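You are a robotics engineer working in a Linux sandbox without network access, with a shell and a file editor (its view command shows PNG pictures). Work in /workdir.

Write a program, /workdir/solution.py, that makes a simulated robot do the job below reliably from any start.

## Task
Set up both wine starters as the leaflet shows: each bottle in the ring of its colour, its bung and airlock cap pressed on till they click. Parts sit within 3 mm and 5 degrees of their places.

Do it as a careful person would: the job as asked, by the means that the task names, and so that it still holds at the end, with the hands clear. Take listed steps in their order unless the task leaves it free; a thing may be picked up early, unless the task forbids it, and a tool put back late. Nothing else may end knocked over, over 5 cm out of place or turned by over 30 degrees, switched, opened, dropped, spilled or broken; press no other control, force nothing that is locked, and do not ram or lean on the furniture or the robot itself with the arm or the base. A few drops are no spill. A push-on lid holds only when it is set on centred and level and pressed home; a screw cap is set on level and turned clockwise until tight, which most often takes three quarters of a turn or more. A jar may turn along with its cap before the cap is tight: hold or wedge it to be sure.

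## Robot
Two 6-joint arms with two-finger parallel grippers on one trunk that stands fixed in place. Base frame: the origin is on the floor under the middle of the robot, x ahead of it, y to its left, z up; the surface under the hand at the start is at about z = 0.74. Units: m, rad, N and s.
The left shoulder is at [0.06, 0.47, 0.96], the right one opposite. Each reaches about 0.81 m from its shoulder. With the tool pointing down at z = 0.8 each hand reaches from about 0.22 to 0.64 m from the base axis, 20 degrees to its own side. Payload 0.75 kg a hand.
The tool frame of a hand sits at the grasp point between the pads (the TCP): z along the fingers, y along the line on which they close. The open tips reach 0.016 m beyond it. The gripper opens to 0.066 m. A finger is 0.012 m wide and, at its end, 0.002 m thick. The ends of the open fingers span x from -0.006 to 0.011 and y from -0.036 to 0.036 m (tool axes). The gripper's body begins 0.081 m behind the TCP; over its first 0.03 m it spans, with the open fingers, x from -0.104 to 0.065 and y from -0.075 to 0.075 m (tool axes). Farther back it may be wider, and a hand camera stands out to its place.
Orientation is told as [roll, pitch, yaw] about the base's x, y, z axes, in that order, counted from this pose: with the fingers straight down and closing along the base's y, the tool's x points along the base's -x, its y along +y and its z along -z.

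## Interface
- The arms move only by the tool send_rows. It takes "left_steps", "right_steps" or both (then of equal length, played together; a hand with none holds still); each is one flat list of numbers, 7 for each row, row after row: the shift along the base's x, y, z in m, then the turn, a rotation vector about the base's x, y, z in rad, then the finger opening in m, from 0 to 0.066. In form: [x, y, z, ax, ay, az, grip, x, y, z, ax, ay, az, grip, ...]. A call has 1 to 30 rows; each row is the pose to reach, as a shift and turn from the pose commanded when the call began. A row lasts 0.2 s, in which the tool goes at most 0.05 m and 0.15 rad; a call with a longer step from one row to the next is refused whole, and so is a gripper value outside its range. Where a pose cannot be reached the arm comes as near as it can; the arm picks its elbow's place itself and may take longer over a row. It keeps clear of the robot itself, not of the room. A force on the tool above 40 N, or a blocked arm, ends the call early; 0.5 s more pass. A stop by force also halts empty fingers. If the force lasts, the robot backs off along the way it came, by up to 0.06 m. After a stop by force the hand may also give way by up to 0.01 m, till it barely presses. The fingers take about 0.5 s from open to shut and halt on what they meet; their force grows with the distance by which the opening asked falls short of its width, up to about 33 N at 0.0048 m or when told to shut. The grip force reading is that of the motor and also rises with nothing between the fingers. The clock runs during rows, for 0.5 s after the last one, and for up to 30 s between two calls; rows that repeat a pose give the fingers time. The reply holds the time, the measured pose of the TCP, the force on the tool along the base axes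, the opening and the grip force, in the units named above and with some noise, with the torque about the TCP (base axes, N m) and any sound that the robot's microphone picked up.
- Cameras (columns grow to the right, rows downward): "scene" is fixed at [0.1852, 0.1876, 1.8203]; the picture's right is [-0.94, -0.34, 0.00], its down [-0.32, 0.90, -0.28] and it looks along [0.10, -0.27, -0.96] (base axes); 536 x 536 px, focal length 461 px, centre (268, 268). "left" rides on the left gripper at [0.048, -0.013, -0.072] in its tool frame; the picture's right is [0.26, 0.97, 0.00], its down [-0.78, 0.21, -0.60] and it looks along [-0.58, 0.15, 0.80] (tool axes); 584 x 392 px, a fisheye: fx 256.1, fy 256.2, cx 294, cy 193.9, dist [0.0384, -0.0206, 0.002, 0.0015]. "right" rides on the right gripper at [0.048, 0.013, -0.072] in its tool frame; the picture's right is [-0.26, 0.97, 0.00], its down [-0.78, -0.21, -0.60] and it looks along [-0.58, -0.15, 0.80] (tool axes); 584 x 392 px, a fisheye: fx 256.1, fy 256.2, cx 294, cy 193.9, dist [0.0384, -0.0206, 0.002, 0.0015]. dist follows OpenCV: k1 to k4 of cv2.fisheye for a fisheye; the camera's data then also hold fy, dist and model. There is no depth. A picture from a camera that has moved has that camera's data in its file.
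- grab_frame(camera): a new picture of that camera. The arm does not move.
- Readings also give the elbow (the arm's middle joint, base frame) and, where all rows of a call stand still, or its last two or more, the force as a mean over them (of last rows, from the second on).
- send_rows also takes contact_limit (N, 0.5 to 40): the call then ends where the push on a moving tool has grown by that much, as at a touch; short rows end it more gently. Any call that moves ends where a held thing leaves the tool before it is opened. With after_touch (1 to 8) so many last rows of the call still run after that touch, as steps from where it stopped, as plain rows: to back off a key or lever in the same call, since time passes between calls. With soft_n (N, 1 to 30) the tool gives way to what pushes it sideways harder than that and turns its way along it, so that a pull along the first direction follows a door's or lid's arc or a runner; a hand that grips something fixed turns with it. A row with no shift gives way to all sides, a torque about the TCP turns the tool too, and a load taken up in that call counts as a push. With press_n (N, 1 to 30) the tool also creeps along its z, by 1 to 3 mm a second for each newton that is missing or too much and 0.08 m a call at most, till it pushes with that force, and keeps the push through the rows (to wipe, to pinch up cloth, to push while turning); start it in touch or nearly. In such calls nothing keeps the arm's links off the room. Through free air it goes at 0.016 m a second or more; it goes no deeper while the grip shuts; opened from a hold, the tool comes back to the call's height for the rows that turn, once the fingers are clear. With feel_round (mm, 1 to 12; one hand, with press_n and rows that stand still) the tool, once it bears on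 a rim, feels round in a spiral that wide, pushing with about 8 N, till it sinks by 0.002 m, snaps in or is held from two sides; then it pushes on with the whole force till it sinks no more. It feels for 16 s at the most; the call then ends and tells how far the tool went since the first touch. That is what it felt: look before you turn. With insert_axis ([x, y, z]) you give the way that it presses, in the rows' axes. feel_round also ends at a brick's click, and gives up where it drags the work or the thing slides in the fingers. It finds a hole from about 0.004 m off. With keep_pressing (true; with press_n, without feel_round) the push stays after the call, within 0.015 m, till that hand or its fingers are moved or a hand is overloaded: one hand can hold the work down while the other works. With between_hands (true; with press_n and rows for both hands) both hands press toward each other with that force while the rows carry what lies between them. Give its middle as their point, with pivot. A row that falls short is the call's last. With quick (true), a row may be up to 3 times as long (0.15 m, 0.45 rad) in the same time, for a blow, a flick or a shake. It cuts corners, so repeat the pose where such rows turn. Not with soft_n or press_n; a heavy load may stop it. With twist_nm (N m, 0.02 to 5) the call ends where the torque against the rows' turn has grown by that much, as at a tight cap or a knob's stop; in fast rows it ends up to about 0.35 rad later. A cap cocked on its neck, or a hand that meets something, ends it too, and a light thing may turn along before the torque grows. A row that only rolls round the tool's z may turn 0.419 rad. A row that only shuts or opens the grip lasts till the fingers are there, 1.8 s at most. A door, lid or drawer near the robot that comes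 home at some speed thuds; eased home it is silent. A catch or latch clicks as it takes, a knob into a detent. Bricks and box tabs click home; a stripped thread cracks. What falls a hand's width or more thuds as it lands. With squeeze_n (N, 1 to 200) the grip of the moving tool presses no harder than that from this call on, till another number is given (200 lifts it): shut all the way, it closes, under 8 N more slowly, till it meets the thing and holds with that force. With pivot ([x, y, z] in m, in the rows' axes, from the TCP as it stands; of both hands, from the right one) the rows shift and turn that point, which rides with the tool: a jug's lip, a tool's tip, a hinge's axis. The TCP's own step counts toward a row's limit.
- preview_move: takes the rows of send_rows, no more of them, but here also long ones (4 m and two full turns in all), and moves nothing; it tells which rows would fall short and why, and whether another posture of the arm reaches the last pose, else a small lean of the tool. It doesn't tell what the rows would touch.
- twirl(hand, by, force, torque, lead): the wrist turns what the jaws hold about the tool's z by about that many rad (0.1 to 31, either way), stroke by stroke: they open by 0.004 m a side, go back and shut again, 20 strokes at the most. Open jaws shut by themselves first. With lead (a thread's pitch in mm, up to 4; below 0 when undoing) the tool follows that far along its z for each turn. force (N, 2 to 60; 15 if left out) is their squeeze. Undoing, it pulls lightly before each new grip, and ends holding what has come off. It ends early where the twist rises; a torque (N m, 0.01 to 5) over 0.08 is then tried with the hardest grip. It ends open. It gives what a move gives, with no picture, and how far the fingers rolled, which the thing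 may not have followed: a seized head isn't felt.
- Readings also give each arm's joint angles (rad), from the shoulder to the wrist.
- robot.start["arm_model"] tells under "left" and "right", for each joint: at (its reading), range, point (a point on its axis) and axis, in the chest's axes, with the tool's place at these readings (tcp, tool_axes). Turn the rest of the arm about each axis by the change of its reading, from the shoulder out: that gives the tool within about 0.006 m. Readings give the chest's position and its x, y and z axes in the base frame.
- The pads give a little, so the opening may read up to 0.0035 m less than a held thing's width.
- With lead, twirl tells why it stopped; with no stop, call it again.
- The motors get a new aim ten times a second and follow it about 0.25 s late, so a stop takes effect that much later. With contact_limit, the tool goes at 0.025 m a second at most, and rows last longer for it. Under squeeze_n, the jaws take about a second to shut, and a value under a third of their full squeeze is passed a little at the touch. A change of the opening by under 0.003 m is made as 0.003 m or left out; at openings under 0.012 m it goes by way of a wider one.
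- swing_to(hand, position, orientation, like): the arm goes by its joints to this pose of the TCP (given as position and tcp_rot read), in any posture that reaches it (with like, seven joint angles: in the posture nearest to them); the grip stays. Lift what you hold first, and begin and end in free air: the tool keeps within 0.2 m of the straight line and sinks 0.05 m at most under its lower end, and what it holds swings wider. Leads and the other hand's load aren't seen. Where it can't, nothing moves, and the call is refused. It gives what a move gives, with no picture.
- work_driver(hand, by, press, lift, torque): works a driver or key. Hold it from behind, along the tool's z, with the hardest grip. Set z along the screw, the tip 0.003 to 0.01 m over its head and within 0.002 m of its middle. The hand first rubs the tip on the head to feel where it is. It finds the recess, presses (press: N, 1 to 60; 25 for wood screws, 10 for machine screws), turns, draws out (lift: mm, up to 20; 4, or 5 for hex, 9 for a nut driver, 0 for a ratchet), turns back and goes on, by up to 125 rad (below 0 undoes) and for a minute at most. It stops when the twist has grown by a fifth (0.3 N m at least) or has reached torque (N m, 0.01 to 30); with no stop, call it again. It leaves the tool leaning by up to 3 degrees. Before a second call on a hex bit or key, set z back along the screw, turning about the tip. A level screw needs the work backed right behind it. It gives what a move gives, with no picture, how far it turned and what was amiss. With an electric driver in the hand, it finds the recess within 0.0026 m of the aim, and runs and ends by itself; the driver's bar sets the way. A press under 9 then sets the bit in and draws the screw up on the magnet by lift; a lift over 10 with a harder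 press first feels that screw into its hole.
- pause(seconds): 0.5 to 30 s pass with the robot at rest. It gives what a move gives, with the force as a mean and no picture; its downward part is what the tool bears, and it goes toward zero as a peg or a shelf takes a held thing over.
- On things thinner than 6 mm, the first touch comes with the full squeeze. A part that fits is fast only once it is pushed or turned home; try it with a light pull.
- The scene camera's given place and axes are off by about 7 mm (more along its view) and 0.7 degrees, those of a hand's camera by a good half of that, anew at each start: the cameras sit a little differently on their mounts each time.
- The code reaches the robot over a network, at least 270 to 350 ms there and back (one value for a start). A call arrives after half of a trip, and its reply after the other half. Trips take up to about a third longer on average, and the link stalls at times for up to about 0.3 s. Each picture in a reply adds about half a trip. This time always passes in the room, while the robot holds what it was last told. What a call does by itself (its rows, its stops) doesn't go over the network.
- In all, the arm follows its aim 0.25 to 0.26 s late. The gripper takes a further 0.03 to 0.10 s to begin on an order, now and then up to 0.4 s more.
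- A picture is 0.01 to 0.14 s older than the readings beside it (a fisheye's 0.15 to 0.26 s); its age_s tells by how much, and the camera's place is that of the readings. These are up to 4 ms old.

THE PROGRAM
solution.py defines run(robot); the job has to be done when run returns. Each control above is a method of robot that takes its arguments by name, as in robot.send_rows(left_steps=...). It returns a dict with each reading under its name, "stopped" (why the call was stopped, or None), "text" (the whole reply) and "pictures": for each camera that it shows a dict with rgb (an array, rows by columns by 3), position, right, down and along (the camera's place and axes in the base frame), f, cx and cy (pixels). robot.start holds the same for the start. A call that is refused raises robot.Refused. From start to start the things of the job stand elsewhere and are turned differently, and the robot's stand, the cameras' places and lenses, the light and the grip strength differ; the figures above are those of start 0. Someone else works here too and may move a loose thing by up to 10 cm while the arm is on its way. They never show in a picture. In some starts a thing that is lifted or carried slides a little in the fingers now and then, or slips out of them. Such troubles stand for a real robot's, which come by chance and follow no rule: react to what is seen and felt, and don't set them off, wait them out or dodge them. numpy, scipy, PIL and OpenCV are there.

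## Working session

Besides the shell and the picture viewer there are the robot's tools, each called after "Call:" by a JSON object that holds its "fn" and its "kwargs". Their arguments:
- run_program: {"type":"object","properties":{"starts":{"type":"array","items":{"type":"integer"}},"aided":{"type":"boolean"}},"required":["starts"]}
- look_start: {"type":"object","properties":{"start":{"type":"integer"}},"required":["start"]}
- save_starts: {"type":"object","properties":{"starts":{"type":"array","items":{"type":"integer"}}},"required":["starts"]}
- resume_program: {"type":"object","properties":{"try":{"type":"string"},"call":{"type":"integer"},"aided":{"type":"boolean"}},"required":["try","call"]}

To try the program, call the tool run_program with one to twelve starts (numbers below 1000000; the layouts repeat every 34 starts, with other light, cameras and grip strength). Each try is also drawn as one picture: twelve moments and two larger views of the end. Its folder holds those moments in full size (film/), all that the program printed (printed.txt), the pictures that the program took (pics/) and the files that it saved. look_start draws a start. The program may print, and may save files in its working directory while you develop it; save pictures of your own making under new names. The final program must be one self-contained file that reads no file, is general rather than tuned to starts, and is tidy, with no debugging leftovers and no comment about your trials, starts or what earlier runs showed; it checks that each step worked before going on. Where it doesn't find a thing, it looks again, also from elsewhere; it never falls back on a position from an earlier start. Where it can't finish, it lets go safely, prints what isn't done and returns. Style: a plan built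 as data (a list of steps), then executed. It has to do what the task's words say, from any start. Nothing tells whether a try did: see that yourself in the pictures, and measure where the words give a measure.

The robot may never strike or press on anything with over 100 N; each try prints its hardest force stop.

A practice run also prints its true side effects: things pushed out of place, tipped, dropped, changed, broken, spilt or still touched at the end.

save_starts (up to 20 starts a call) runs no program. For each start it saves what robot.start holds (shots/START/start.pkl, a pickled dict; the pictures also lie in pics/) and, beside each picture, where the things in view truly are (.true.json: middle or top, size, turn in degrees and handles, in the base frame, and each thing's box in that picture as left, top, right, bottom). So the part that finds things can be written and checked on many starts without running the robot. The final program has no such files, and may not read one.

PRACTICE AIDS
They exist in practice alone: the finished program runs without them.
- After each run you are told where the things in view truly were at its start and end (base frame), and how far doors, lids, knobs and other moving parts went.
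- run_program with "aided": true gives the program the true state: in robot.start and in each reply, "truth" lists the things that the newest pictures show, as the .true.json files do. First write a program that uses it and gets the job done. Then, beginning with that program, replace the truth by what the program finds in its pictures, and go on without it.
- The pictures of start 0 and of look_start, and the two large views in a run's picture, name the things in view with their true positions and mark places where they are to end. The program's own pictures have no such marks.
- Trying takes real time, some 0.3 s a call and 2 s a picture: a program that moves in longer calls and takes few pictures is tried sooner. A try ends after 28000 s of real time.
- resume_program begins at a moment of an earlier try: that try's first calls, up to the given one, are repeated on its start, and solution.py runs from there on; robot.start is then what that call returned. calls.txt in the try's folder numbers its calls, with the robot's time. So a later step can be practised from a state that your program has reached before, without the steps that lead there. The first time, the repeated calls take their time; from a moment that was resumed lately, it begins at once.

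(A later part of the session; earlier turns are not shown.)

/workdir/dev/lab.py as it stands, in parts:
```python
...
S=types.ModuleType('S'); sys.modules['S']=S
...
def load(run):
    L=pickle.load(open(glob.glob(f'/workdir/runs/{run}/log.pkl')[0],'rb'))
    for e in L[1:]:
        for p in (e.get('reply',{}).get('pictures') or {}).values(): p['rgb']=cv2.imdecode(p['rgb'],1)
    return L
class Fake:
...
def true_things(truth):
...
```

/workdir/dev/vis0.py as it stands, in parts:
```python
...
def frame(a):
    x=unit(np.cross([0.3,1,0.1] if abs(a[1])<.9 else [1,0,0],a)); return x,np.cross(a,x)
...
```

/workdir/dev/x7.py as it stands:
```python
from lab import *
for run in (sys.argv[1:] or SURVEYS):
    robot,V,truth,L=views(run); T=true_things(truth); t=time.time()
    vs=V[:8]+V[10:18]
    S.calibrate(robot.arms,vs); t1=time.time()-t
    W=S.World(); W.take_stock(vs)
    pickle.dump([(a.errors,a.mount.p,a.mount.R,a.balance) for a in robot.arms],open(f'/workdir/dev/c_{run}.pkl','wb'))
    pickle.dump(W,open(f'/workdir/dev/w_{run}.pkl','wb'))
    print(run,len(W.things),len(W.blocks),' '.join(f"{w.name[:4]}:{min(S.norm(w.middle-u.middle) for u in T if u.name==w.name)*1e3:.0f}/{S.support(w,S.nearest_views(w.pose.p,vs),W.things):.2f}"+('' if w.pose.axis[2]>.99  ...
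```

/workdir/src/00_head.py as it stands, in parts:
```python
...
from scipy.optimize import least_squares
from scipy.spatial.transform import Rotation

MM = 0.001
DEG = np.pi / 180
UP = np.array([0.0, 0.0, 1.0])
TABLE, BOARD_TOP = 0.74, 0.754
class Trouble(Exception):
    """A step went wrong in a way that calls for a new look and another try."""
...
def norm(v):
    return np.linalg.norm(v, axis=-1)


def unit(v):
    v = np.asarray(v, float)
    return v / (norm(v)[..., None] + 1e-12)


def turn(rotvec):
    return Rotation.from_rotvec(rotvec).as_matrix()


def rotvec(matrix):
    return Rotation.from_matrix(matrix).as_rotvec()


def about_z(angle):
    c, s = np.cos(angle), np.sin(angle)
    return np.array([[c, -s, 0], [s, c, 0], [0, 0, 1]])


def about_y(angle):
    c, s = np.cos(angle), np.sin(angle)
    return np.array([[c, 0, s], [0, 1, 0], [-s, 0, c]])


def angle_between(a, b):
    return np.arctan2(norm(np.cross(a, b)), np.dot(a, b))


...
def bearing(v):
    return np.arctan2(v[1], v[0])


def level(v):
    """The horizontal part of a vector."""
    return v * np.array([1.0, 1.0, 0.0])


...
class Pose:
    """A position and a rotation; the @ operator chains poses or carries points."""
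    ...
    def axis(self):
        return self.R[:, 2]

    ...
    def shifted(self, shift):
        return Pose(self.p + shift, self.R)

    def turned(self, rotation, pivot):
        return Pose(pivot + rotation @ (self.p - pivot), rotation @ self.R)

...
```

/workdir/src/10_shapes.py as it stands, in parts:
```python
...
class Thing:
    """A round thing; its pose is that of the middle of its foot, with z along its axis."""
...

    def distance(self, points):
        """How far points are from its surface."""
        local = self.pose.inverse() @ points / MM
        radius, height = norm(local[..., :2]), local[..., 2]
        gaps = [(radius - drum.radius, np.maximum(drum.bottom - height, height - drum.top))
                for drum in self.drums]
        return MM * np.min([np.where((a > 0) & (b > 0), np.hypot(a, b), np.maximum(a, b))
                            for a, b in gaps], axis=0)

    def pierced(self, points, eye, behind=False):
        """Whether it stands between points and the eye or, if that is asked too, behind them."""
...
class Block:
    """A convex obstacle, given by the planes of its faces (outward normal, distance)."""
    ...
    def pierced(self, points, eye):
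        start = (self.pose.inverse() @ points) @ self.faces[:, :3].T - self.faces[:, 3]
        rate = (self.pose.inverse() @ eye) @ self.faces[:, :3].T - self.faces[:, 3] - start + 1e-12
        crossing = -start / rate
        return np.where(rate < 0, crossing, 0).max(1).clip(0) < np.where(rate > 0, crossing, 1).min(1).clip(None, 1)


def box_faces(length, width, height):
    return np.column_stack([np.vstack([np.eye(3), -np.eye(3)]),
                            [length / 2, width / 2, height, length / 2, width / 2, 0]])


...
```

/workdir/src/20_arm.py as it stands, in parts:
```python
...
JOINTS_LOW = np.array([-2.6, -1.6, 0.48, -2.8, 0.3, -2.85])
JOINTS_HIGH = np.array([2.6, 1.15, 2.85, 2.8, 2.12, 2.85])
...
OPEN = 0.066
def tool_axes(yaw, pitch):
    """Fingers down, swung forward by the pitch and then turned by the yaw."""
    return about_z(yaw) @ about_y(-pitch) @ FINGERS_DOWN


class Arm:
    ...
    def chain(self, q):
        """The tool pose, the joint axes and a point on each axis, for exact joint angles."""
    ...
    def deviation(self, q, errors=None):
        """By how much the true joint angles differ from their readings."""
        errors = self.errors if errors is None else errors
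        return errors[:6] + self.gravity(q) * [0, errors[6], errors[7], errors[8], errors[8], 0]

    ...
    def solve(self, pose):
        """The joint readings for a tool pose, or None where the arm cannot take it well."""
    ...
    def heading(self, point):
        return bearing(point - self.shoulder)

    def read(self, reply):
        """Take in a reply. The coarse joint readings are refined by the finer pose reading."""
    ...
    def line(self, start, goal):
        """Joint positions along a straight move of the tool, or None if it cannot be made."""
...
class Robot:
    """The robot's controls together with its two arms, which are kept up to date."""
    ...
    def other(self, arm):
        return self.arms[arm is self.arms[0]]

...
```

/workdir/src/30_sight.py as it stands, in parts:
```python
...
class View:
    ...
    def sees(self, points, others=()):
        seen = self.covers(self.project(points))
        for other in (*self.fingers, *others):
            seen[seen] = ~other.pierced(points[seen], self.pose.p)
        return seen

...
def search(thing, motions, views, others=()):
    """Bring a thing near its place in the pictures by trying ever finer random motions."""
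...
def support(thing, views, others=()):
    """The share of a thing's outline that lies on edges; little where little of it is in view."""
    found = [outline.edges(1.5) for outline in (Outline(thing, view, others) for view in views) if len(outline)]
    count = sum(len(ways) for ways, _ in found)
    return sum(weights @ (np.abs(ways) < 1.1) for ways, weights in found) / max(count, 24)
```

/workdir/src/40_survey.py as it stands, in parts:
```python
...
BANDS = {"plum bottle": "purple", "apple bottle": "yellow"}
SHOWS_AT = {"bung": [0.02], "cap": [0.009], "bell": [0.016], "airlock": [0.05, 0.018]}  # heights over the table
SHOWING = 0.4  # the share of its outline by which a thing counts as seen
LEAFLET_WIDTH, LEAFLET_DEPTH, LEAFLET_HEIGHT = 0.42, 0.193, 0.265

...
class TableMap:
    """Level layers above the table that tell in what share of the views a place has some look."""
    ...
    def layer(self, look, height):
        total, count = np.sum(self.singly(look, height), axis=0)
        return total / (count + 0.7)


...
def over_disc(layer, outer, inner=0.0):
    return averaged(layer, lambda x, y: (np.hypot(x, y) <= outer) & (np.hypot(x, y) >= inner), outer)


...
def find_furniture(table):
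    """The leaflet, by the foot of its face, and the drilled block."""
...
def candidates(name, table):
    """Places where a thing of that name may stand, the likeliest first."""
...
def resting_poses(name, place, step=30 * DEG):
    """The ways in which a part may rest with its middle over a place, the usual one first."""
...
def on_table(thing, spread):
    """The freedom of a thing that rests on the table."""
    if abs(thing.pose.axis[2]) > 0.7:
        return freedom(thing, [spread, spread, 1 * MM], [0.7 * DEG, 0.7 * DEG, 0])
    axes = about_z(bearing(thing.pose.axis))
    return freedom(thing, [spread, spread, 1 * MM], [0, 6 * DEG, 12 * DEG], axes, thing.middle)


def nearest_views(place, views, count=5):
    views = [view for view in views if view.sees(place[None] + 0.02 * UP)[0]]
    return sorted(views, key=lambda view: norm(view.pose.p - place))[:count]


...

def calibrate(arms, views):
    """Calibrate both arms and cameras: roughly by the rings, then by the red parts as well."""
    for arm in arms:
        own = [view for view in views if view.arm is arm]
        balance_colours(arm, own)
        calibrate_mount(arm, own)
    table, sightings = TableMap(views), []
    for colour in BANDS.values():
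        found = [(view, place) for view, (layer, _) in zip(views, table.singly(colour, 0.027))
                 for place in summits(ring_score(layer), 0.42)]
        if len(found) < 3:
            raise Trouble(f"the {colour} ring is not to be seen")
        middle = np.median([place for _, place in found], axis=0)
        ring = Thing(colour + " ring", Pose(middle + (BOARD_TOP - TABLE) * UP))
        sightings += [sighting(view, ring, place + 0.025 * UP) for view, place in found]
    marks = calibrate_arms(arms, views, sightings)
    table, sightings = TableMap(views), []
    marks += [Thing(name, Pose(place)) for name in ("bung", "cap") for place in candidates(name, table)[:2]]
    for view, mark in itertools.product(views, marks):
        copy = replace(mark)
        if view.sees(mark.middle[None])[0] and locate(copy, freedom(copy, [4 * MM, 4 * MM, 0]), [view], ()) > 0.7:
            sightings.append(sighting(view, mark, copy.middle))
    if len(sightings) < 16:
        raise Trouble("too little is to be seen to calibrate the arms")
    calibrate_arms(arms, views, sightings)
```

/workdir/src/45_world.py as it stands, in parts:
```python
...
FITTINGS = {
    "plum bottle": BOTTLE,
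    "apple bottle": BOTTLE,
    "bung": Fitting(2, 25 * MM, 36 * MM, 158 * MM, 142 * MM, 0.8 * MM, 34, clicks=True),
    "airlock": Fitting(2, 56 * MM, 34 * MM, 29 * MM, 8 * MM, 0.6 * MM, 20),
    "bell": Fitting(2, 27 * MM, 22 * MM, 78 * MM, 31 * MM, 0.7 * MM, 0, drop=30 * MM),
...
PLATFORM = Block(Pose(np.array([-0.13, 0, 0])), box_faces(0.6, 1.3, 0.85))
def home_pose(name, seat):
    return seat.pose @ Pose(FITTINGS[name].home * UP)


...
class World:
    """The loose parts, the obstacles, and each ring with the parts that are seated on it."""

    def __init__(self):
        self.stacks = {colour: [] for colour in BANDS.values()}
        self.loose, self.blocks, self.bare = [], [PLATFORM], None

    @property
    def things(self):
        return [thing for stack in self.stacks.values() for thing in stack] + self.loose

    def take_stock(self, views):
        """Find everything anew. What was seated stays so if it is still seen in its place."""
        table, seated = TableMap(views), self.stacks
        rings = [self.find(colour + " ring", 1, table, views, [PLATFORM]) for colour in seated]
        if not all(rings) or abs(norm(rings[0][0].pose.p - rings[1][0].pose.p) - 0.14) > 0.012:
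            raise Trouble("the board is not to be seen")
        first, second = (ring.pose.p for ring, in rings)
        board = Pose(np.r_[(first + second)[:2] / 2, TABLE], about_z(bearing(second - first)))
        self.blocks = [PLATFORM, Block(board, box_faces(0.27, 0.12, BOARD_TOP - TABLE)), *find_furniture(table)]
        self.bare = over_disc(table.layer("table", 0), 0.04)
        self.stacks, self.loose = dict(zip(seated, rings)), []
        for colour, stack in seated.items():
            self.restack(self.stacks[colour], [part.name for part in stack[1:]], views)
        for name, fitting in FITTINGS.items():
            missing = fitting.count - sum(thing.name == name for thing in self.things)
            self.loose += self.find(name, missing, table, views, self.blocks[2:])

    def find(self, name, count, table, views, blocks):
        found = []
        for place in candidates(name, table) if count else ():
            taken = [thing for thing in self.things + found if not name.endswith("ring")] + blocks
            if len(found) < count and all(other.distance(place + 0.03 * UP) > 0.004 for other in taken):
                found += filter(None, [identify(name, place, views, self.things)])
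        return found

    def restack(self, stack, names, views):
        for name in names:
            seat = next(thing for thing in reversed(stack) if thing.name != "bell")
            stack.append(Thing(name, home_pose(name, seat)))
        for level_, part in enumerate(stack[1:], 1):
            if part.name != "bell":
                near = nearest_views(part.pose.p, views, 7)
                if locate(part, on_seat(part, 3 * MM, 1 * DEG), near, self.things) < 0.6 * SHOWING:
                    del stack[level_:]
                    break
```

```bash
cd /workdir && python - <<'E'
s=open('src/40_survey.py').read()
a=s.index('def nearest_views'); b=s.index('def calibrate(arms')
s=s[:a]+'''def nearest_views(place, views, hiding=(), count=5):
    views = [view for view in views if view.sees(place[None] + 0.02 * UP, hiding)[0]]
    return sorted(views, key=lambda view: norm(view.pose.p - place))[:count]


def showing(thing, views, others):
    """How well a thing shows where it is taken to be; from 1 on it counts as seen."""
    return support(thing, views, others) / LEAST_SUPPORT.get(thing.name, 0.5)


def locate(thing, motions, views, others):
    """Fit a thing to the views and tell how well it shows in them."""
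    search(thing, motions, views, others)
    fit({thing: motions}, views, others)
    return showing(thing, views, others)


def identify(name, place, views, others):
    """How well a thing of that name shows near a place, and the thing, resting as fits best."""
    best = 0, None
    for pose in resting_poses(name, place):
        thing = Thing(name, pose)
        shown = locate(thing, on_table(thing, 5 * MM), views, others)
        if shown > best[0] + 0.1:
            best = shown, thing
        if shown > 1.4:
            break
    return best


'''+s[b:]
s=s.replace("SHOWING = 0.4  # the share of its outline by which a thing counts as seen\n",'LEAST_SUPPORT = {"plum bottle": 0.27, "apple bottle": 0.33, "airlock": 0.42, "bell": 0.56}\n')
s=s.replace("[view], ()) > 0.7:","[view], ()) > 1.4:")
open('src/40_survey.py','w').write(s)
s=open('src/45_world.py').read()
a=s.index('    def find(self'); b=s.index('    def restack')
s=s[:a]+'''    def find(self, name, count, table, views):
        """Up to so many things of a name, those that show best."""
        found, furniture = [], self.blocks[2:]
        for place in candidates(name, table):
            taken = self.things + [thing for _, thing in found] + furniture
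            near = nearest_views(place, views, furniture)
            wanted = sum(shown > 1.4 for shown, _ in found) < count
            if wanted and len(near) > 1 and all(other.distance(place + 0.03 * UP) > 0.004 for other in taken):
                shown, thing = identify(name, place, near, self.things)
                found += [(shown, thing)] * (shown > 1)
        return [thing for _, thing in sorted(found, key=lambda pair: -pair[0])[:count]]

'''+s[b:]
a=s.index('        table, seated = TableMap'); b=s.index('    def find(self')
s=s[:a]+'''        table, before = TableMap(views), self.stacks
        self.stacks, self.loose, self.blocks = {}, [], [PLATFORM]
        rings = [ring for colour in before for ring in self.find(colour + " ring", 1, table, views)]
        if len(rings) < 2 or abs(norm(rings[0].pose.p - rings[1].pose.p) - 0.14) > 0.012:
            self.stacks = before
            raise Trouble("the board is not to be seen")
        first, second = (ring.pose.p for ring in rings)
        board = Pose(np.r_[(first + second)[:2] / 2, TABLE], about_z(bearing(second - first)))
        self.blocks += [Block(board, box_faces(0.27, 0.12, BOARD_TOP - TABLE)), *find_furniture(table)]
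        self.bare = over_disc(table.layer("table", 0), 0.04)
        for ring, (colour, stack) in zip(rings, before.items()):
            self.stacks[colour] = [ring]
            self.restack(self.stacks[colour], [part.name for part in stack[1:]], views)
        for name, fitting in FITTINGS.items():
            missing = fitting.count - sum(thing.name == name for thing in self.things)
            self.loose += self.find(name, missing, table, views)

'''+s[b:]
s=s.replace("near = nearest_views(part.pose.p, views, 7)","near = nearest_views(part.pose.p, views, count=7)").replace("< 0.6 * SHOWING:","< 0.6:")
open('src/45_world.py','w').write(s)
E
cat > src/50_space.py <<'E'
# ---------------------------------------------------------------- keeping clear

# The hand's body and camera as spheres (x, y, z, radius) in the tool frame, in millimetres.
HAND_BODY = np.array([(x, y, -96, 18) for x in (-20, 20) for y in (-60, -36, -12, 12, 36, 60)]
                     + [(x, y, -96, 18) for x in (-45, -67, -88) for y in (-7, 7)]
                     + [(50, y, -88, 21) for y in (-12, 12)] + [(0, 0, z, 46) for z in (-135, -168, -200)]) * MM
FINGER = np.array([(x, y, 16 - back, 0.5 + back / 25) for back in (0, 7, 15, 25, 37, 51, 67, 83)
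                   for x in (7.3 + 0.25 * back, 3 - 0.05 * back, -1.3 - 0.36 * back)
                   for y in (0.5 + back / 25, 2 + 0.4 * back)]) * MM
ROOM = 25 * MM  # the clearance kept on the way


def spheres(arm, q, gap, held=None):
    """Centres and radii that cover the fingers, the hand, the arm and a held part."""
    tool, _, (shoulder, _, elbow, wrist, _, _) = arm.chain(q + arm.deviation(q))
    local = [(FINGER + [0, gap / 2, 0, 0]) * [1, side, 1, 1] for side in (-1, 1)] + [HAND_BODY]
    if held:
        local.append(np.pad(held.pose @ held.surface, [(0, 0), (0, 1)]))
    local = np.vstack(local)
    links = np.vstack([np.linspace(wrist, elbow, 7), np.linspace(elbow, shoulder, 6)[1:3]])
    return np.vstack([tool @ local[:, :3], links]), np.r_[local[:, 3], np.full(len(links), 0.048)]


def clearances(arm, path, gap, obstacles, held=None):
    """The least distance to the table and to obstacles at each of some joint positions."""
    centres, radii = map(np.array, zip(*(spheres(arm, q, gap, held) for q in path)))
    least = centres[..., 2] - TABLE - radii
    least[:, :2 * len(FINGER)] += 12 * MM  # fingertips may come close to the table
    for obstacle in obstacles:
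        least = np.minimum(least, obstacle.distance(centres) - radii)
    return least.min(1)


class Limb:
    """An arm, at one or more joint positions, as an obstacle for the other."""

    def __init__(self, arm, *path):
        self.centres, self.radii = map(np.concatenate, zip(*(spheres(arm, q, OPEN, arm.held) for q in path or [arm.q])))

    def distance(self, points):
        gaps = cdist(points.reshape(-1, 3), self.centres) - self.radii
        return gaps.min(1).reshape(points.shape[:-1]) - 10 * MM


def raised(arm, q, height):
    """A straight way up to a height, drawn toward the shoulder or away from it as reach demands."""
    start = arm.pose(q)
    if start.p[2] > height - 0.01:
        return []
    for pull in (0, 0.03, -0.03, 0.06, -0.06, 0.1, 0.15):
        shift = (height - start.p[2]) * UP + pull * unit(level(arm.shoulder - start.p))
        path = arm.line(start, start.shifted(shift))
        if path:
            return path
    return None


def sweeps(arm, start, goal):
    """Ways between two joint positions: round the shoulder with the tool steady, then by the joints."""
    count = int(np.abs(goal - start).max() / 0.035) + 3
    ends = [arm.pose(q) for q in (start, goal)]
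    turns = [arm.heading(pose.p) for pose in ends]
    first, last = (pose.turned(about_z(-angle), arm.shoulder) for pose, angle in zip(ends, turns))
    spin = bearing(last.R[:, 1]) - bearing(first.R[:, 1])
    spin = (spin + np.pi) % (2 * np.pi) - np.pi
    lean = rotvec(about_z(-spin) @ last.R @ first.R.T)
    path = [arm.solve(Pose(first.p + share * (last.p - first.p), about_z(share * spin) @ turn(share * lean) @ first.R)
                      .turned(about_z(turns[0] + share * (turns[1] - turns[0])), arm.shoulder))
            for share in np.linspace(0, 1, count)]
    if all(q is not None for q in path) and np.abs(np.diff(path, axis=0)).max() < 0.35:
        yield path[1:]
    yield list(np.linspace(start, goal, count)[1:])


def route(arm, goal, obstacles):
    """The lowest way to joint positions that keeps clear, as legs: up, across and down."""
    best, best_lack = None, np.inf
    for height in np.r_[0, np.arange(0.84, 1.25, 0.04)]:
        up, down = raised(arm, arm.q, height), raised(arm, goal, height)
        if up is None or down is None or (height and not up and not down):
            continue
        for across in sweeps(arm, [arm.q, *up][-1], [goal, *down][-1]):
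            legs = [leg for leg in (up, across, [goal, *down][-2::-1] if down else []) if len(leg)]
            path = [arm.q, *itertools.chain(*legs)]
            poses = [arm.pose(q) for q in path]
            if arm.held and arm.held.name in BANDS and min((pose @ arm.held.pose).axis[2] for pose in poses) < 0.97:
                continue
            clear = clearances(arm, path, arm.gap, obstacles, arm.held)
            gone = np.r_[0, np.cumsum(norm(np.diff([pose.p for pose in poses], axis=0)))]
            wanted = np.minimum(ROOM, np.minimum(clear[0] + 0.1 * gone, clear[-1] + 0.1 * (gone[-1] - gone)))
            lack = (wanted - clear).max()
            if lack < 2 * MM:
                return legs
            if lack < best_lack and np.all(clear > np.minimum(wanted - 4 * MM, 10 * MM)):
                best, best_lack = legs, lack
    if best is None:
        raise Trouble(f"there is no free way for the {arm.side} arm")
    return best


# ---------------------------------------------------------------- choosing holds and outlooks

PAD = np.array([3, 0, 10]) * MM  # the point between the pads where parts are held
BACK_OFF, LIFT = 75 * MM, 35 * MM
# Angles between the fingers and a part's axis, with their cost; beyond 65 degrees a part cannot be seated.
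PITCHES = {35: 0, 44: 0.2, 27: 0.3, 18: 0.8, 55: 0.8, 8: 1.4, 65: 1.4, -5: 2, -25: 2.5, -40: 2.5, -55: 3,
           90: 3, 115: 3, 130: 3, 145: 3, -90: 3, -115: 3, -130: 3, -145: 3}


@dataclass
class Hold:
    cost: float
    arm: Arm
    tool: Pose


def backed(tool, way=BACK_OFF):
    return tool @ Pose(-way * UP)


def opening_for(name):
    return min(FITTINGS[name].width + 22 * MM, OPEN)


def strain(q):
    """A cost for joint positions that are near their ends or twist the wrist."""
    margin = np.minimum(q - JOINTS_LOW, JOINTS_HIGH - q)
    return np.sum(np.maximum(0.25 - margin, 0) ** 2) * 16 + 0.15 * abs(q[3]) + 0.1 * abs(q[5])


def best_hold(arm, name, pose, pitch, obstacles, random):
    """The best way for an arm to hold a part at a pose, with its fingers at a pitch, or None."""
    if norm(pose.p - arm.shoulder) > 0.86:
        return None
    options = []
    for spin in np.arange(0, 360, 12) * DEG:
        axes = pose.R @ tool_axes(spin, pitch * DEG)
        if axes[2, 2] < -0.35 and abs(axes[2, 1]) < 0.25:
            tool = Pose(pose @ (FITTINGS[name].grip * UP) - axes @ PAD, axes)
            path = list(itertools.takewhile(lambda q: q is not None, map(
                arm.solve, (tool, tool.shifted(LIFT * UP), backed(tool), backed(tool, BACK_OFF / 2)))))
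            if len(path) == 4:
                options.append((max(map(strain, path)) + 4 * abs(axes[2, 1]) + random(), tool, path))
    best = None
    for cost, tool, path in sorted(options, key=lambda option: option[0]):
        if best and cost > best.cost:
            break
        clear = clearances(arm, path, opening_for(name), obstacles).min()
        cost += 2.5 * max(1 - clear / ROOM, 0) ** 2 * 2
        if clear > 5 * MM and (not best or cost < best.cost):
            best = Hold(cost, arm, tool)
    return best


def best_move(arms, part, target, obstacles, seated, random):
    """The cheapest pair of holds that takes a part to a target pose in one grip, or None."""
    best, least = None, np.inf
    for (pitch, cost), arm in itertools.product(PITCHES.items(), arms):
        if cost < least - 0.7 and not (seated and abs(pitch) > 65):
            pick = best_hold(arm, part.name, part.pose, pitch, obstacles[0], random)
            place = pick and best_hold(arm, part.name, target, pitch, obstacles[1], random)
            if place and cost + pick.cost + place.cost < least:
                best, least = (pick, place), cost + pick.cost + place.cost
    return best and Move(least, part, target, *best)


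@dataclass
class Move:
    cost: float
    part: Thing
    target: Pose
    pick: Hold
    place: Hold


def outlook(arm, point, across, obstacles, hiding):
    """Joint positions from which an arm's camera sees a point, at an angle to a direction, or None."""
    options = []
    for azimuth, rise, distance, (aside, tip) in itertools.product(
            np.arange(0, 360, 15) * DEG, (24, 36, 50), (0.16, 0.21, 0.27, 0.35), ((0, 16), (-25, 12), (25, 12))):
        sight = about_z(azimuth) @ about_y(rise * DEG)[:, 0]
        crossing = abs(np.cross(unit(level(sight)), across)[2])
        if crossing > 0.55 and sight @ level(point - arm.shoulder) > -0.1:
            cost = 3 * (1 - crossing) + 8 * distance + rise / 40 + abs(aside) / 60
            options.append((cost, point - distance * sight, tool_axes(azimuth + aside * DEG, (90 - rise - tip) * DEG)))
    best, least = None, np.inf
    for cost, eye, axes in sorted(options, key=lambda option: option[0]):
        q = arm.solve(Pose(eye - axes @ arm.mount.p, axes)) if cost < least else None
        if q is not None and cost + strain(q) < least:
            seen = not any(other.pierced(point + [[0, 0, 0.012], [0, 0, -0.012]], eye).any() for other in hiding)
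            if seen and clearances(arm, [q], OPEN, obstacles)[0] > ROOM:
                best, least = q, cost + strain(q)
    return best


E
python - <<'E'
s=open('/workdir/src/10_shapes.py').read()
s=s.replace('''    def distance(self, points):
        """How far points are from its surface."""''','''    @property
    def surface(self):
        """Points on its surface, in its own frame."""
        return MM * np.array([(drum.radius * np.cos(angle), drum.radius * np.sin(angle), height)
                              for drum in self.drums if drum.form in ("solid", "glass")
                              for height in np.linspace(drum.bottom, drum.top, int((drum.top - drum.bottom) / 30) + 2)
                              for angle in np.arange(0, 360, 40) * DEG])

    def distance(self, points):
        """How far points are from its surface."""''')
open('/workdir/src/10_shapes.py','w').write(s)
s=open('/workdir/src/00_head.py').read()
s=s.replace("from scipy.spatial.transform","from scipy.spatial.distance import cdist\nfrom scipy.spatial.transform")
open('/workdir/src/00_head.py','w').write(s)
E
cat > dev/p1.py <<'E'
from lab import *
import json
def layout(i):
    T={}
    for c in('scene','left','right'):
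        for t in json.load(open(f'/workdir/shots/{i}/pics/000_{c}.true.json'))['things']: T.setdefault((t['name'],tuple(t['centre'])),t)
    truth=list(T.values()); TT=true_things(truth); W=S.World()
    for u in TT:
        if 'ring' in u.name: W.stacks[u.name.split()[0]]=[u]
        else:
            if u.tilt>45: a=np.radians([t for t in truth if t['tilt']>45][0]['yaw']); R=S.about_z(a)@S.about_y(np.pi/2); u.pose=S.Pose(u.middle-R[:,2]*u.height/2,R)
            W.loose.append(u)
    for t in truth:
        P=S.Pose(np.r_[t['centre'][:2],.74],S.about_z(np.radians(t['yaw'])))
        if 'board' in t['name']: W.blocks.append(S.Block(P,S.box_faces(.27,.12,.014)))
    for t in truth:
        P=S.Pose(np.r_[t['centre'][:2],.74],S.about_z(np.radians(t['yaw'])))
        if 'block' in t['name']: W.blocks.append(S.Block(P,S.box_faces(.12,.056,.028)))
        if 'leaflet' in t['name']:
            sl=S.unit([.265,0,.0965]); W.blocks.append(S.Block(P@S.Pose(np.array([0,-.0965,0]),S.about_z(np.pi/2)),np.array([[-sl[0],0,sl[2],0],[*sl,.193*sl[0]],[0,1,0,.21],[0,-1,0,.21],[0,0,1,.265]])))
    st=pickle.load(open(f'/workdir/shots/{i}/start.pkl','rb')); robot=S.Robot(Fake([dict(reply=st)]))
    return robot,W
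if __name__=='__main__':
  for i in range(int(sys.argv[1]),int(sys.argv[2])):
    robot,W=layout(i); out=[]; t0=time.time()
    for name in('bottle','bung','airlock','bell','cap'):
        cols=['purple','yellow']; best=None
        for col in cols:
            n={'purple':'plum bottle','yellow':'apple bottle'}[col] if name=='bottle' else name
            st=W.stacks[col]; seat=[t for t in st if t.name!='bell'][-1]; target=S.home_pose(n,seat).shifted(S.FITTINGS[n].drop*S.UP); ms=[]
            parts=sorted([p for p in W.loose if p.name==n],key=lambda p:p.pose.p[1]*np.sign(W.stacks['yellow'][0].pose.p[1]-W.stacks['purple'][0].pose.p[1]))
            if not parts: out.append(n[:4]+':missing'); st.append(S.Thing(n,S.home_pose(n,seat))); continue
            p=parts[0]
            ob=[t for t in W.things if t is not p]+W.blocks
            m=S.best_move(robot.arms,p,target,(ob,[o for o in ob if o not in st[-2:]]),True,lambda:0)
            W.loose.remove(p); st.append(S.Thing(n,S.home_pose(n,seat)))
            if m:
                a=m.pick.arm; o=robot.other(a); q=[a.solve(x) for x in(m.place.tool,m.place.tool.shifted(.035*S.UP),S.backed(m.place.tool))]
                pt=seat.pose@[0,0,seat.height+(.03 if name=='bottle' else .005)]; eye=(m.place.tool@a.mount).p
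                ql=S.outlook(o,pt,S.unit(S.level(pt-eye)),W.things+W.blocks+[S.Limb(a,*q)],[t for t in W.things if t not in st]+W.blocks[2:])
                out.append(f"{n[:4]}:{a.side[0]}{np.degrees(S.angle_between(-m.place.tool.axis,S.UP)):.0f}c{m.cost:.1f}"+('/--' if ql is None else f"/{S.norm((o.pose(ql)@o.mount).p-pt)*100:.0f}"))
            else: out.append(n[:4]+':RELAY')
    print(i,' '.join(out),round(time.time()-t0),flush=True)
E
cd dev && python x7.py 013_start20 && (python p1.py 0 17 > o1.txt & python p1.py 17 34 > o2.txt; wait; cat o1.txt o2.txt)
```

```text
Traceback (most recent call last):
  File "/workdir/dev/x7.py", line 6, in <module>
    W=S.World(); W.take_stock(vs)
                 ~~~~~~~~~~~~^^^^
  File "/workdir/src/45_world.py", line 54, in take_stock
    rings = [ring for colour in before for ring in self.find(colour + " ring", 1, table, views)]
                                                   ~~~~~~~~~^^^^^^^^^^^^^^^^^^^^^^^^^^^^^^^^^^^
  File "/workdir/src/45_world.py", line 78, in find
    found += [(shown, thing)] * (shown > 1)
             ~~~~~~~~~~~~~~~~~^~~~~~~~~~~~~
TypeError: can't multiply sequence by non-int of type 'numpy.bool'
```

```bash
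cd /workdir && python - <<'E'
s=open('src/45_world.py').read()
s=s.replace("""                found += [(shown, thing)] * (shown > 1)
""","""                if shown > 1:
                    found.append((shown, thing))
""")
open('src/45_world.py','w').write(s)
E
cd dev && python x7.py 013_start20 && (OMP_NUM_THREADS=1 python p1.py 0 17 > o1.txt 2>&1 & OMP_NUM_THREADS=1 python p1.py 17 34 > o2.txt 2>&1; wait; cat o1.txt o2.txt)
```

```text
013_start20 12 4 purp:2/0.91 yell:2/0.87 plum:4/0.45 appl:3/0.60 bung:2/0.98 bung:2/0.94 airl:2/0.79 airl:3/0.77 bell:2/0.80 bell:2/0.86 cap:3/0.98 cap:3/0.92 3.8 12.5
0 plum:l35c0.3/21 appl:l35c0.3/21 bung:l35c0.3/27 bung:l35c0.2/21 airl:r55c1.7/21 airl:r35c0.3/21 bell:r35c0.4/21 bell:l35c0.3/21 cap:r27c1.9/21 cap:r35c1.5/21 1
1 plum:l35c0.3/21 appl:l44c0.6/21 bung:l35c0.4/21 bung:l44c0.6/21 airl:r44c0.5/21 airl:r35c0.8/21 bell:l35c0.3/21 bell:r35c0.4/21 cap:l35c1.6/21 cap:r35c1.4/21 1
2 plum:r35c0.0/21 appl:l44c0.6/21 bung:l35c0.2/21 bung:r35c0.3/21 airl:r35c0.3/21 airl:r35c0.4/21 bell:l35c0.2/21 bell:r35c0.4/21 cap:r35c1.5/21 cap:r35c1.5/21 1
3 plum:l55c1.7/21 appl:l35c0.2/27 bung:r35c0.2/21 bung:l35c0.3/21 airl:r35c0.3/21 airl:l35c0.1/27 bell:r35c0.3/21 bell:RELAY cap:r35c1.5/21 cap:l35c1.4/21 1
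4 plum:l35c0.4/21 appl:l35c0.3/21 bung:l35c0.4/21 bung:l35c0.3/21 airl:r44c0.6/21 airl:r35c0.3/21 bell:l35c0.3/21 bell:r35c0.9/21 cap:RELAY cap:r35c1.5/21 1
5 plum:l35c0.5/21 appl:l44c0.5/21 bung:l35c0.4/21 bung:l35c0.4/21 airl:r44c0.5/21 airl:r35c0.3/21 bell:r44c0.7/21 bell:r35c0.4/21 cap:l35c1.4/21 cap:r35c1.4/21 1
6 plum:l55c1.8/21 appl:l35c0.3/21 bung:l55c3.0/21 bung:l35c0.3/21 airl:r35c0.3/21 airl:r35c0.3/21 bell:r35c0.6/21 bell:l35c0.2/21 cap:r35c1.5/21 cap:r35c1.5/21 1
7 plum:l35c0.3/21 appl:r35c0.1/21 bung:l35c0.3/21 bung:l44c0.7/21 airl:l35c0.3/21 airl:r35c0.3/21 bell:r55c1.3/21 bell:r35c0.4/21 cap:l35c1.4/21 cap:r35c1.5/21 1
8 plum:l35c0.5/21 appl:l35c0.2/27 bung:l35c0.5/21 bung:l18c3.1/27 airl:l35c0.3/21 airl:r35c0.3/21 bell:r35c0.8/21 bell:r35c0.3/21 cap:r35c1.5/21 cap:r27c1.8/21 2
9 plum:l44c0.6/21 appl:l35c0.3/21 bung:l44c0.6/21 bung:l35c0.4/21 airl:r35c0.9/21 airl:r35c0.3/21 bell:r44c1.3/21 bell:r35c0.3/21 cap:r44c1.7/21 cap:r35c1.7/21 1
10 plum:l35c0.4/21 appl:l35c0.3/21 bung:l35c0.6/21 bung:l35c0.7/21 airl:r35c0.3/21 airl:r35c0.4/21 bell:r35c0.2/21 bell:l35c0.6/21 cap:l27c1.7/21 cap:r35c1.5/21 2
11 plum:l35c0.5/21 appl:l35c0.2/21 bung:l44c0.5/21 bung:l35c0.3/21 airl:r35c0.3/21 airl:r35c0.3/21 bell:l44c2.6/21 bell:r35c0.4/21 cap:r35c1.5/21 cap:r27c1.8/21 2
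12 plum:l35c0.2/21 appl:l35c0.5/21 bung:l35c0.3/21 bung:l44c0.6/21 airl:r35c0.2/21 airl:r65c3.2/21 bell:r35c0.3/21 bell:l44c1.0/21 cap:r35c1.5/21 cap:RELAY 2
13 plum:l35c0.1/21 appl:l44c0.6/21 bung:l35c0.3/21 bung:r35c0.6/21 airl:l44c1.4/21 airl:r35c0.4/27 bell:l35c0.6/21 bell:r35c0.3/21 cap:r35c1.6/21 cap:r35c1.5/21 1
14 plum:l35c0.0/21 appl:l35c0.3/21 bung:l35c0.4/21 bung:l35c0.5/21 airl:r35c0.2/21 airl:r35c0.5/21 bell:r35c0.4/21 bell:r44c0.6/21 cap:r35c1.5/21 cap:r44c1.7/21 1
15 plum:l65c3.0/21 appl:l35c0.3/21 bung:r35c0.3/21 bung:l35c0.3/21 airl:r35c0.4/21 airl:r35c0.1/21 bell:r35c0.4/21 bell:r35c0.4/27 cap:r35c2.0/21 cap:r35c1.5/27 1
16 plum:l35c0.3/21 appl:l55c1.8/21 bung:l35c0.2/21 bung:r35c0.6/21 airl:r35c0.3/21 airl:r35c0.3/21 bell:l35c0.7/21 bell:r35c0.4/21 cap:r35c1.5/21 cap:r35c1.5/21 1
17 plum:l35c0.3/21 appl:l44c1.1/21 bung:l35c0.3/21 bung:l55c1.7/21 airl:r35c0.3/21 airl:r35c0.2/21 bell:r35c0.4/21 bell:l55c1.3/21 cap:r35c1.5/21 cap:r35c1.5/21 2
18 plum:l35c0.4/21 appl:l35c0.3/21 bung:l35c0.4/21 bung:l35c0.3/21 airl:r44c0.6/21 airl:r35c0.5/21 bell:l35c0.5/21 bell:r35c0.3/21 cap:r44c1.7/21 cap:r27c1.8/21 1
19 plum:l35c0.5/21 appl:l35c0.2/21 bung:l35c0.3/21 bung:l35c0.4/21 airl:r35c0.4/21 airl:r35c0.3/21 bell:l35c0.4/21 bell:r27c0.5/21 cap:r35c2.1/21 cap:r35c1.5/21 1
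20 plum:l35c0.5/21 appl:l35c0.3/21 bung:l35c0.5/21 bung:l35c0.4/21 airl:l35c0.7/21 airl:r35c0.3/21 bell:l35c0.5/21 bell:r44c1.0/21 cap:r40c4.8/27 cap:r35c1.5/21 1
21 plum:l35c0.3/21 appl:RELAY bung:l35c0.3/21 bung:r35c0.3/21 airl:r35c0.2/21 airl:r44c0.8/21 bell:r35c0.3/21 bell:r44c0.6/21 cap:r35c1.6/21 cap:r44c1.7/21 2
22 plum:l35c0.3/21 appl:l35c0.4/21 bung:l35c0.4/21 bung:l35c0.6/27 airl:r35c0.3/21 airl:r35c0.3/21 bell:r35c0.4/21 bell:r35c0.3/21 cap:r35c1.4/21 cap:r35c1.5/21 1
23 plum:l35c0.3/21 appl:l35c0.2/21 bung:r44c1.7/21 bung:l35c0.3/21 airl:r44c0.6/21 airl:RELAY bell:r55c1.4/21 bell:RELAY cap:r44c2.1/21 cap:RELAY 2
24 plum:l35c0.5/21 appl:l35c0.3/21 bung:l35c0.4/21 bung:l35c0.4/21 airl:r44c0.5/21 airl:r35c0.3/21 bell:l35c0.6/21 bell:r35c0.3/21 cap:l35c1.5/21 cap:r35c1.5/21 1
25 plum:l35c0.5/21 appl:l35c0.5/21 bung:l25c2.8/21 bung:l35c0.6/21 airl:l44c1.5/21 airl:r44c0.8/21 bell:l35c0.2/27 bell:r55c1.4/21 cap:l35c1.4/27 cap:r55c4.6/21 2
26 plum:l35c0.3/21 appl:l35c0.8/21 bung:l35c0.7/21 bung:r35c0.4/21 airl:r35c0.4/21 airl:r35c0.4/27 bell:l35c0.5/21 bell:r35c0.4/21 cap:r35c1.7/21 cap:r35c1.5/21 1
27 plum:l35c0.3/21 appl:l35c0.3/21 bung:l35c0.3/21 bung:l35c0.3/21 airl:r35c0.3/21 airl:r35c0.4/21 bell:l35c0.7/21 bell:r35c0.4/21 cap:r35c1.5/21 cap:r27c2.0/21 2
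28 plum:l35c0.3/21 appl:l35c0.3/27 bung:l35c0.3/21 bung:l35c0.5/21 airl:r35c0.3/21 airl:r35c0.2/27 bell:r35c0.4/21 bell:r35c0.3/21 cap:r35c1.5/21 cap:r35c1.6/21 1
29 plum:l35c0.1/21 appl:l35c0.3/21 bung:l35c0.3/21 bung:l44c1.0/21 airl:r35c0.3/21 airl:r35c0.4/27 bell:r35c0.3/21 bell:r35c0.4/21 cap:r35c1.5/21 cap:r35c1.6/21 1
30 plum:l35c0.4/27 appl:l35c0.3/21 bung:l35c0.3/21 bung:l35c0.3/21 airl:r35c0.4/21 airl:r35c0.4/21 bell:r35c0.4/21 bell:r35c0.3/21 cap:r35c1.5/21 cap:r35c1.6/21 1
31 plum:l35c0.3/21 appl:l35c0.3/21 bung:l35c0.4/21 bung:l35c0.4/21 airl:l27c0.9/21 airl:r35c0.3/27 bell:l35c0.4/21 bell:r35c0.3/21 cap:r35c1.6/21 cap:r35c1.5/21 1
32 plum:l35c0.1/21 appl:r55c1.9/21 bung:l35c0.4/21 bung:l55c1.7/21 airl:l35c0.8/21 airl:r35c0.2/27 bell:r35c0.4/21 bell:r35c0.9/21 cap:l27c1.6/21 cap:r35c1.4/21 2
33 plum:l35c0.3/21 appl:r35c0.2/35 bung:l35c0.3/21 bung:l44c0.6/21 airl:r44c3.8/21 airl:r35c0.4/21 bell:l35c0.3/21 bell:r35c0.6/21 cap:l35c1.5/21 cap:r35c1.5/21 2
```

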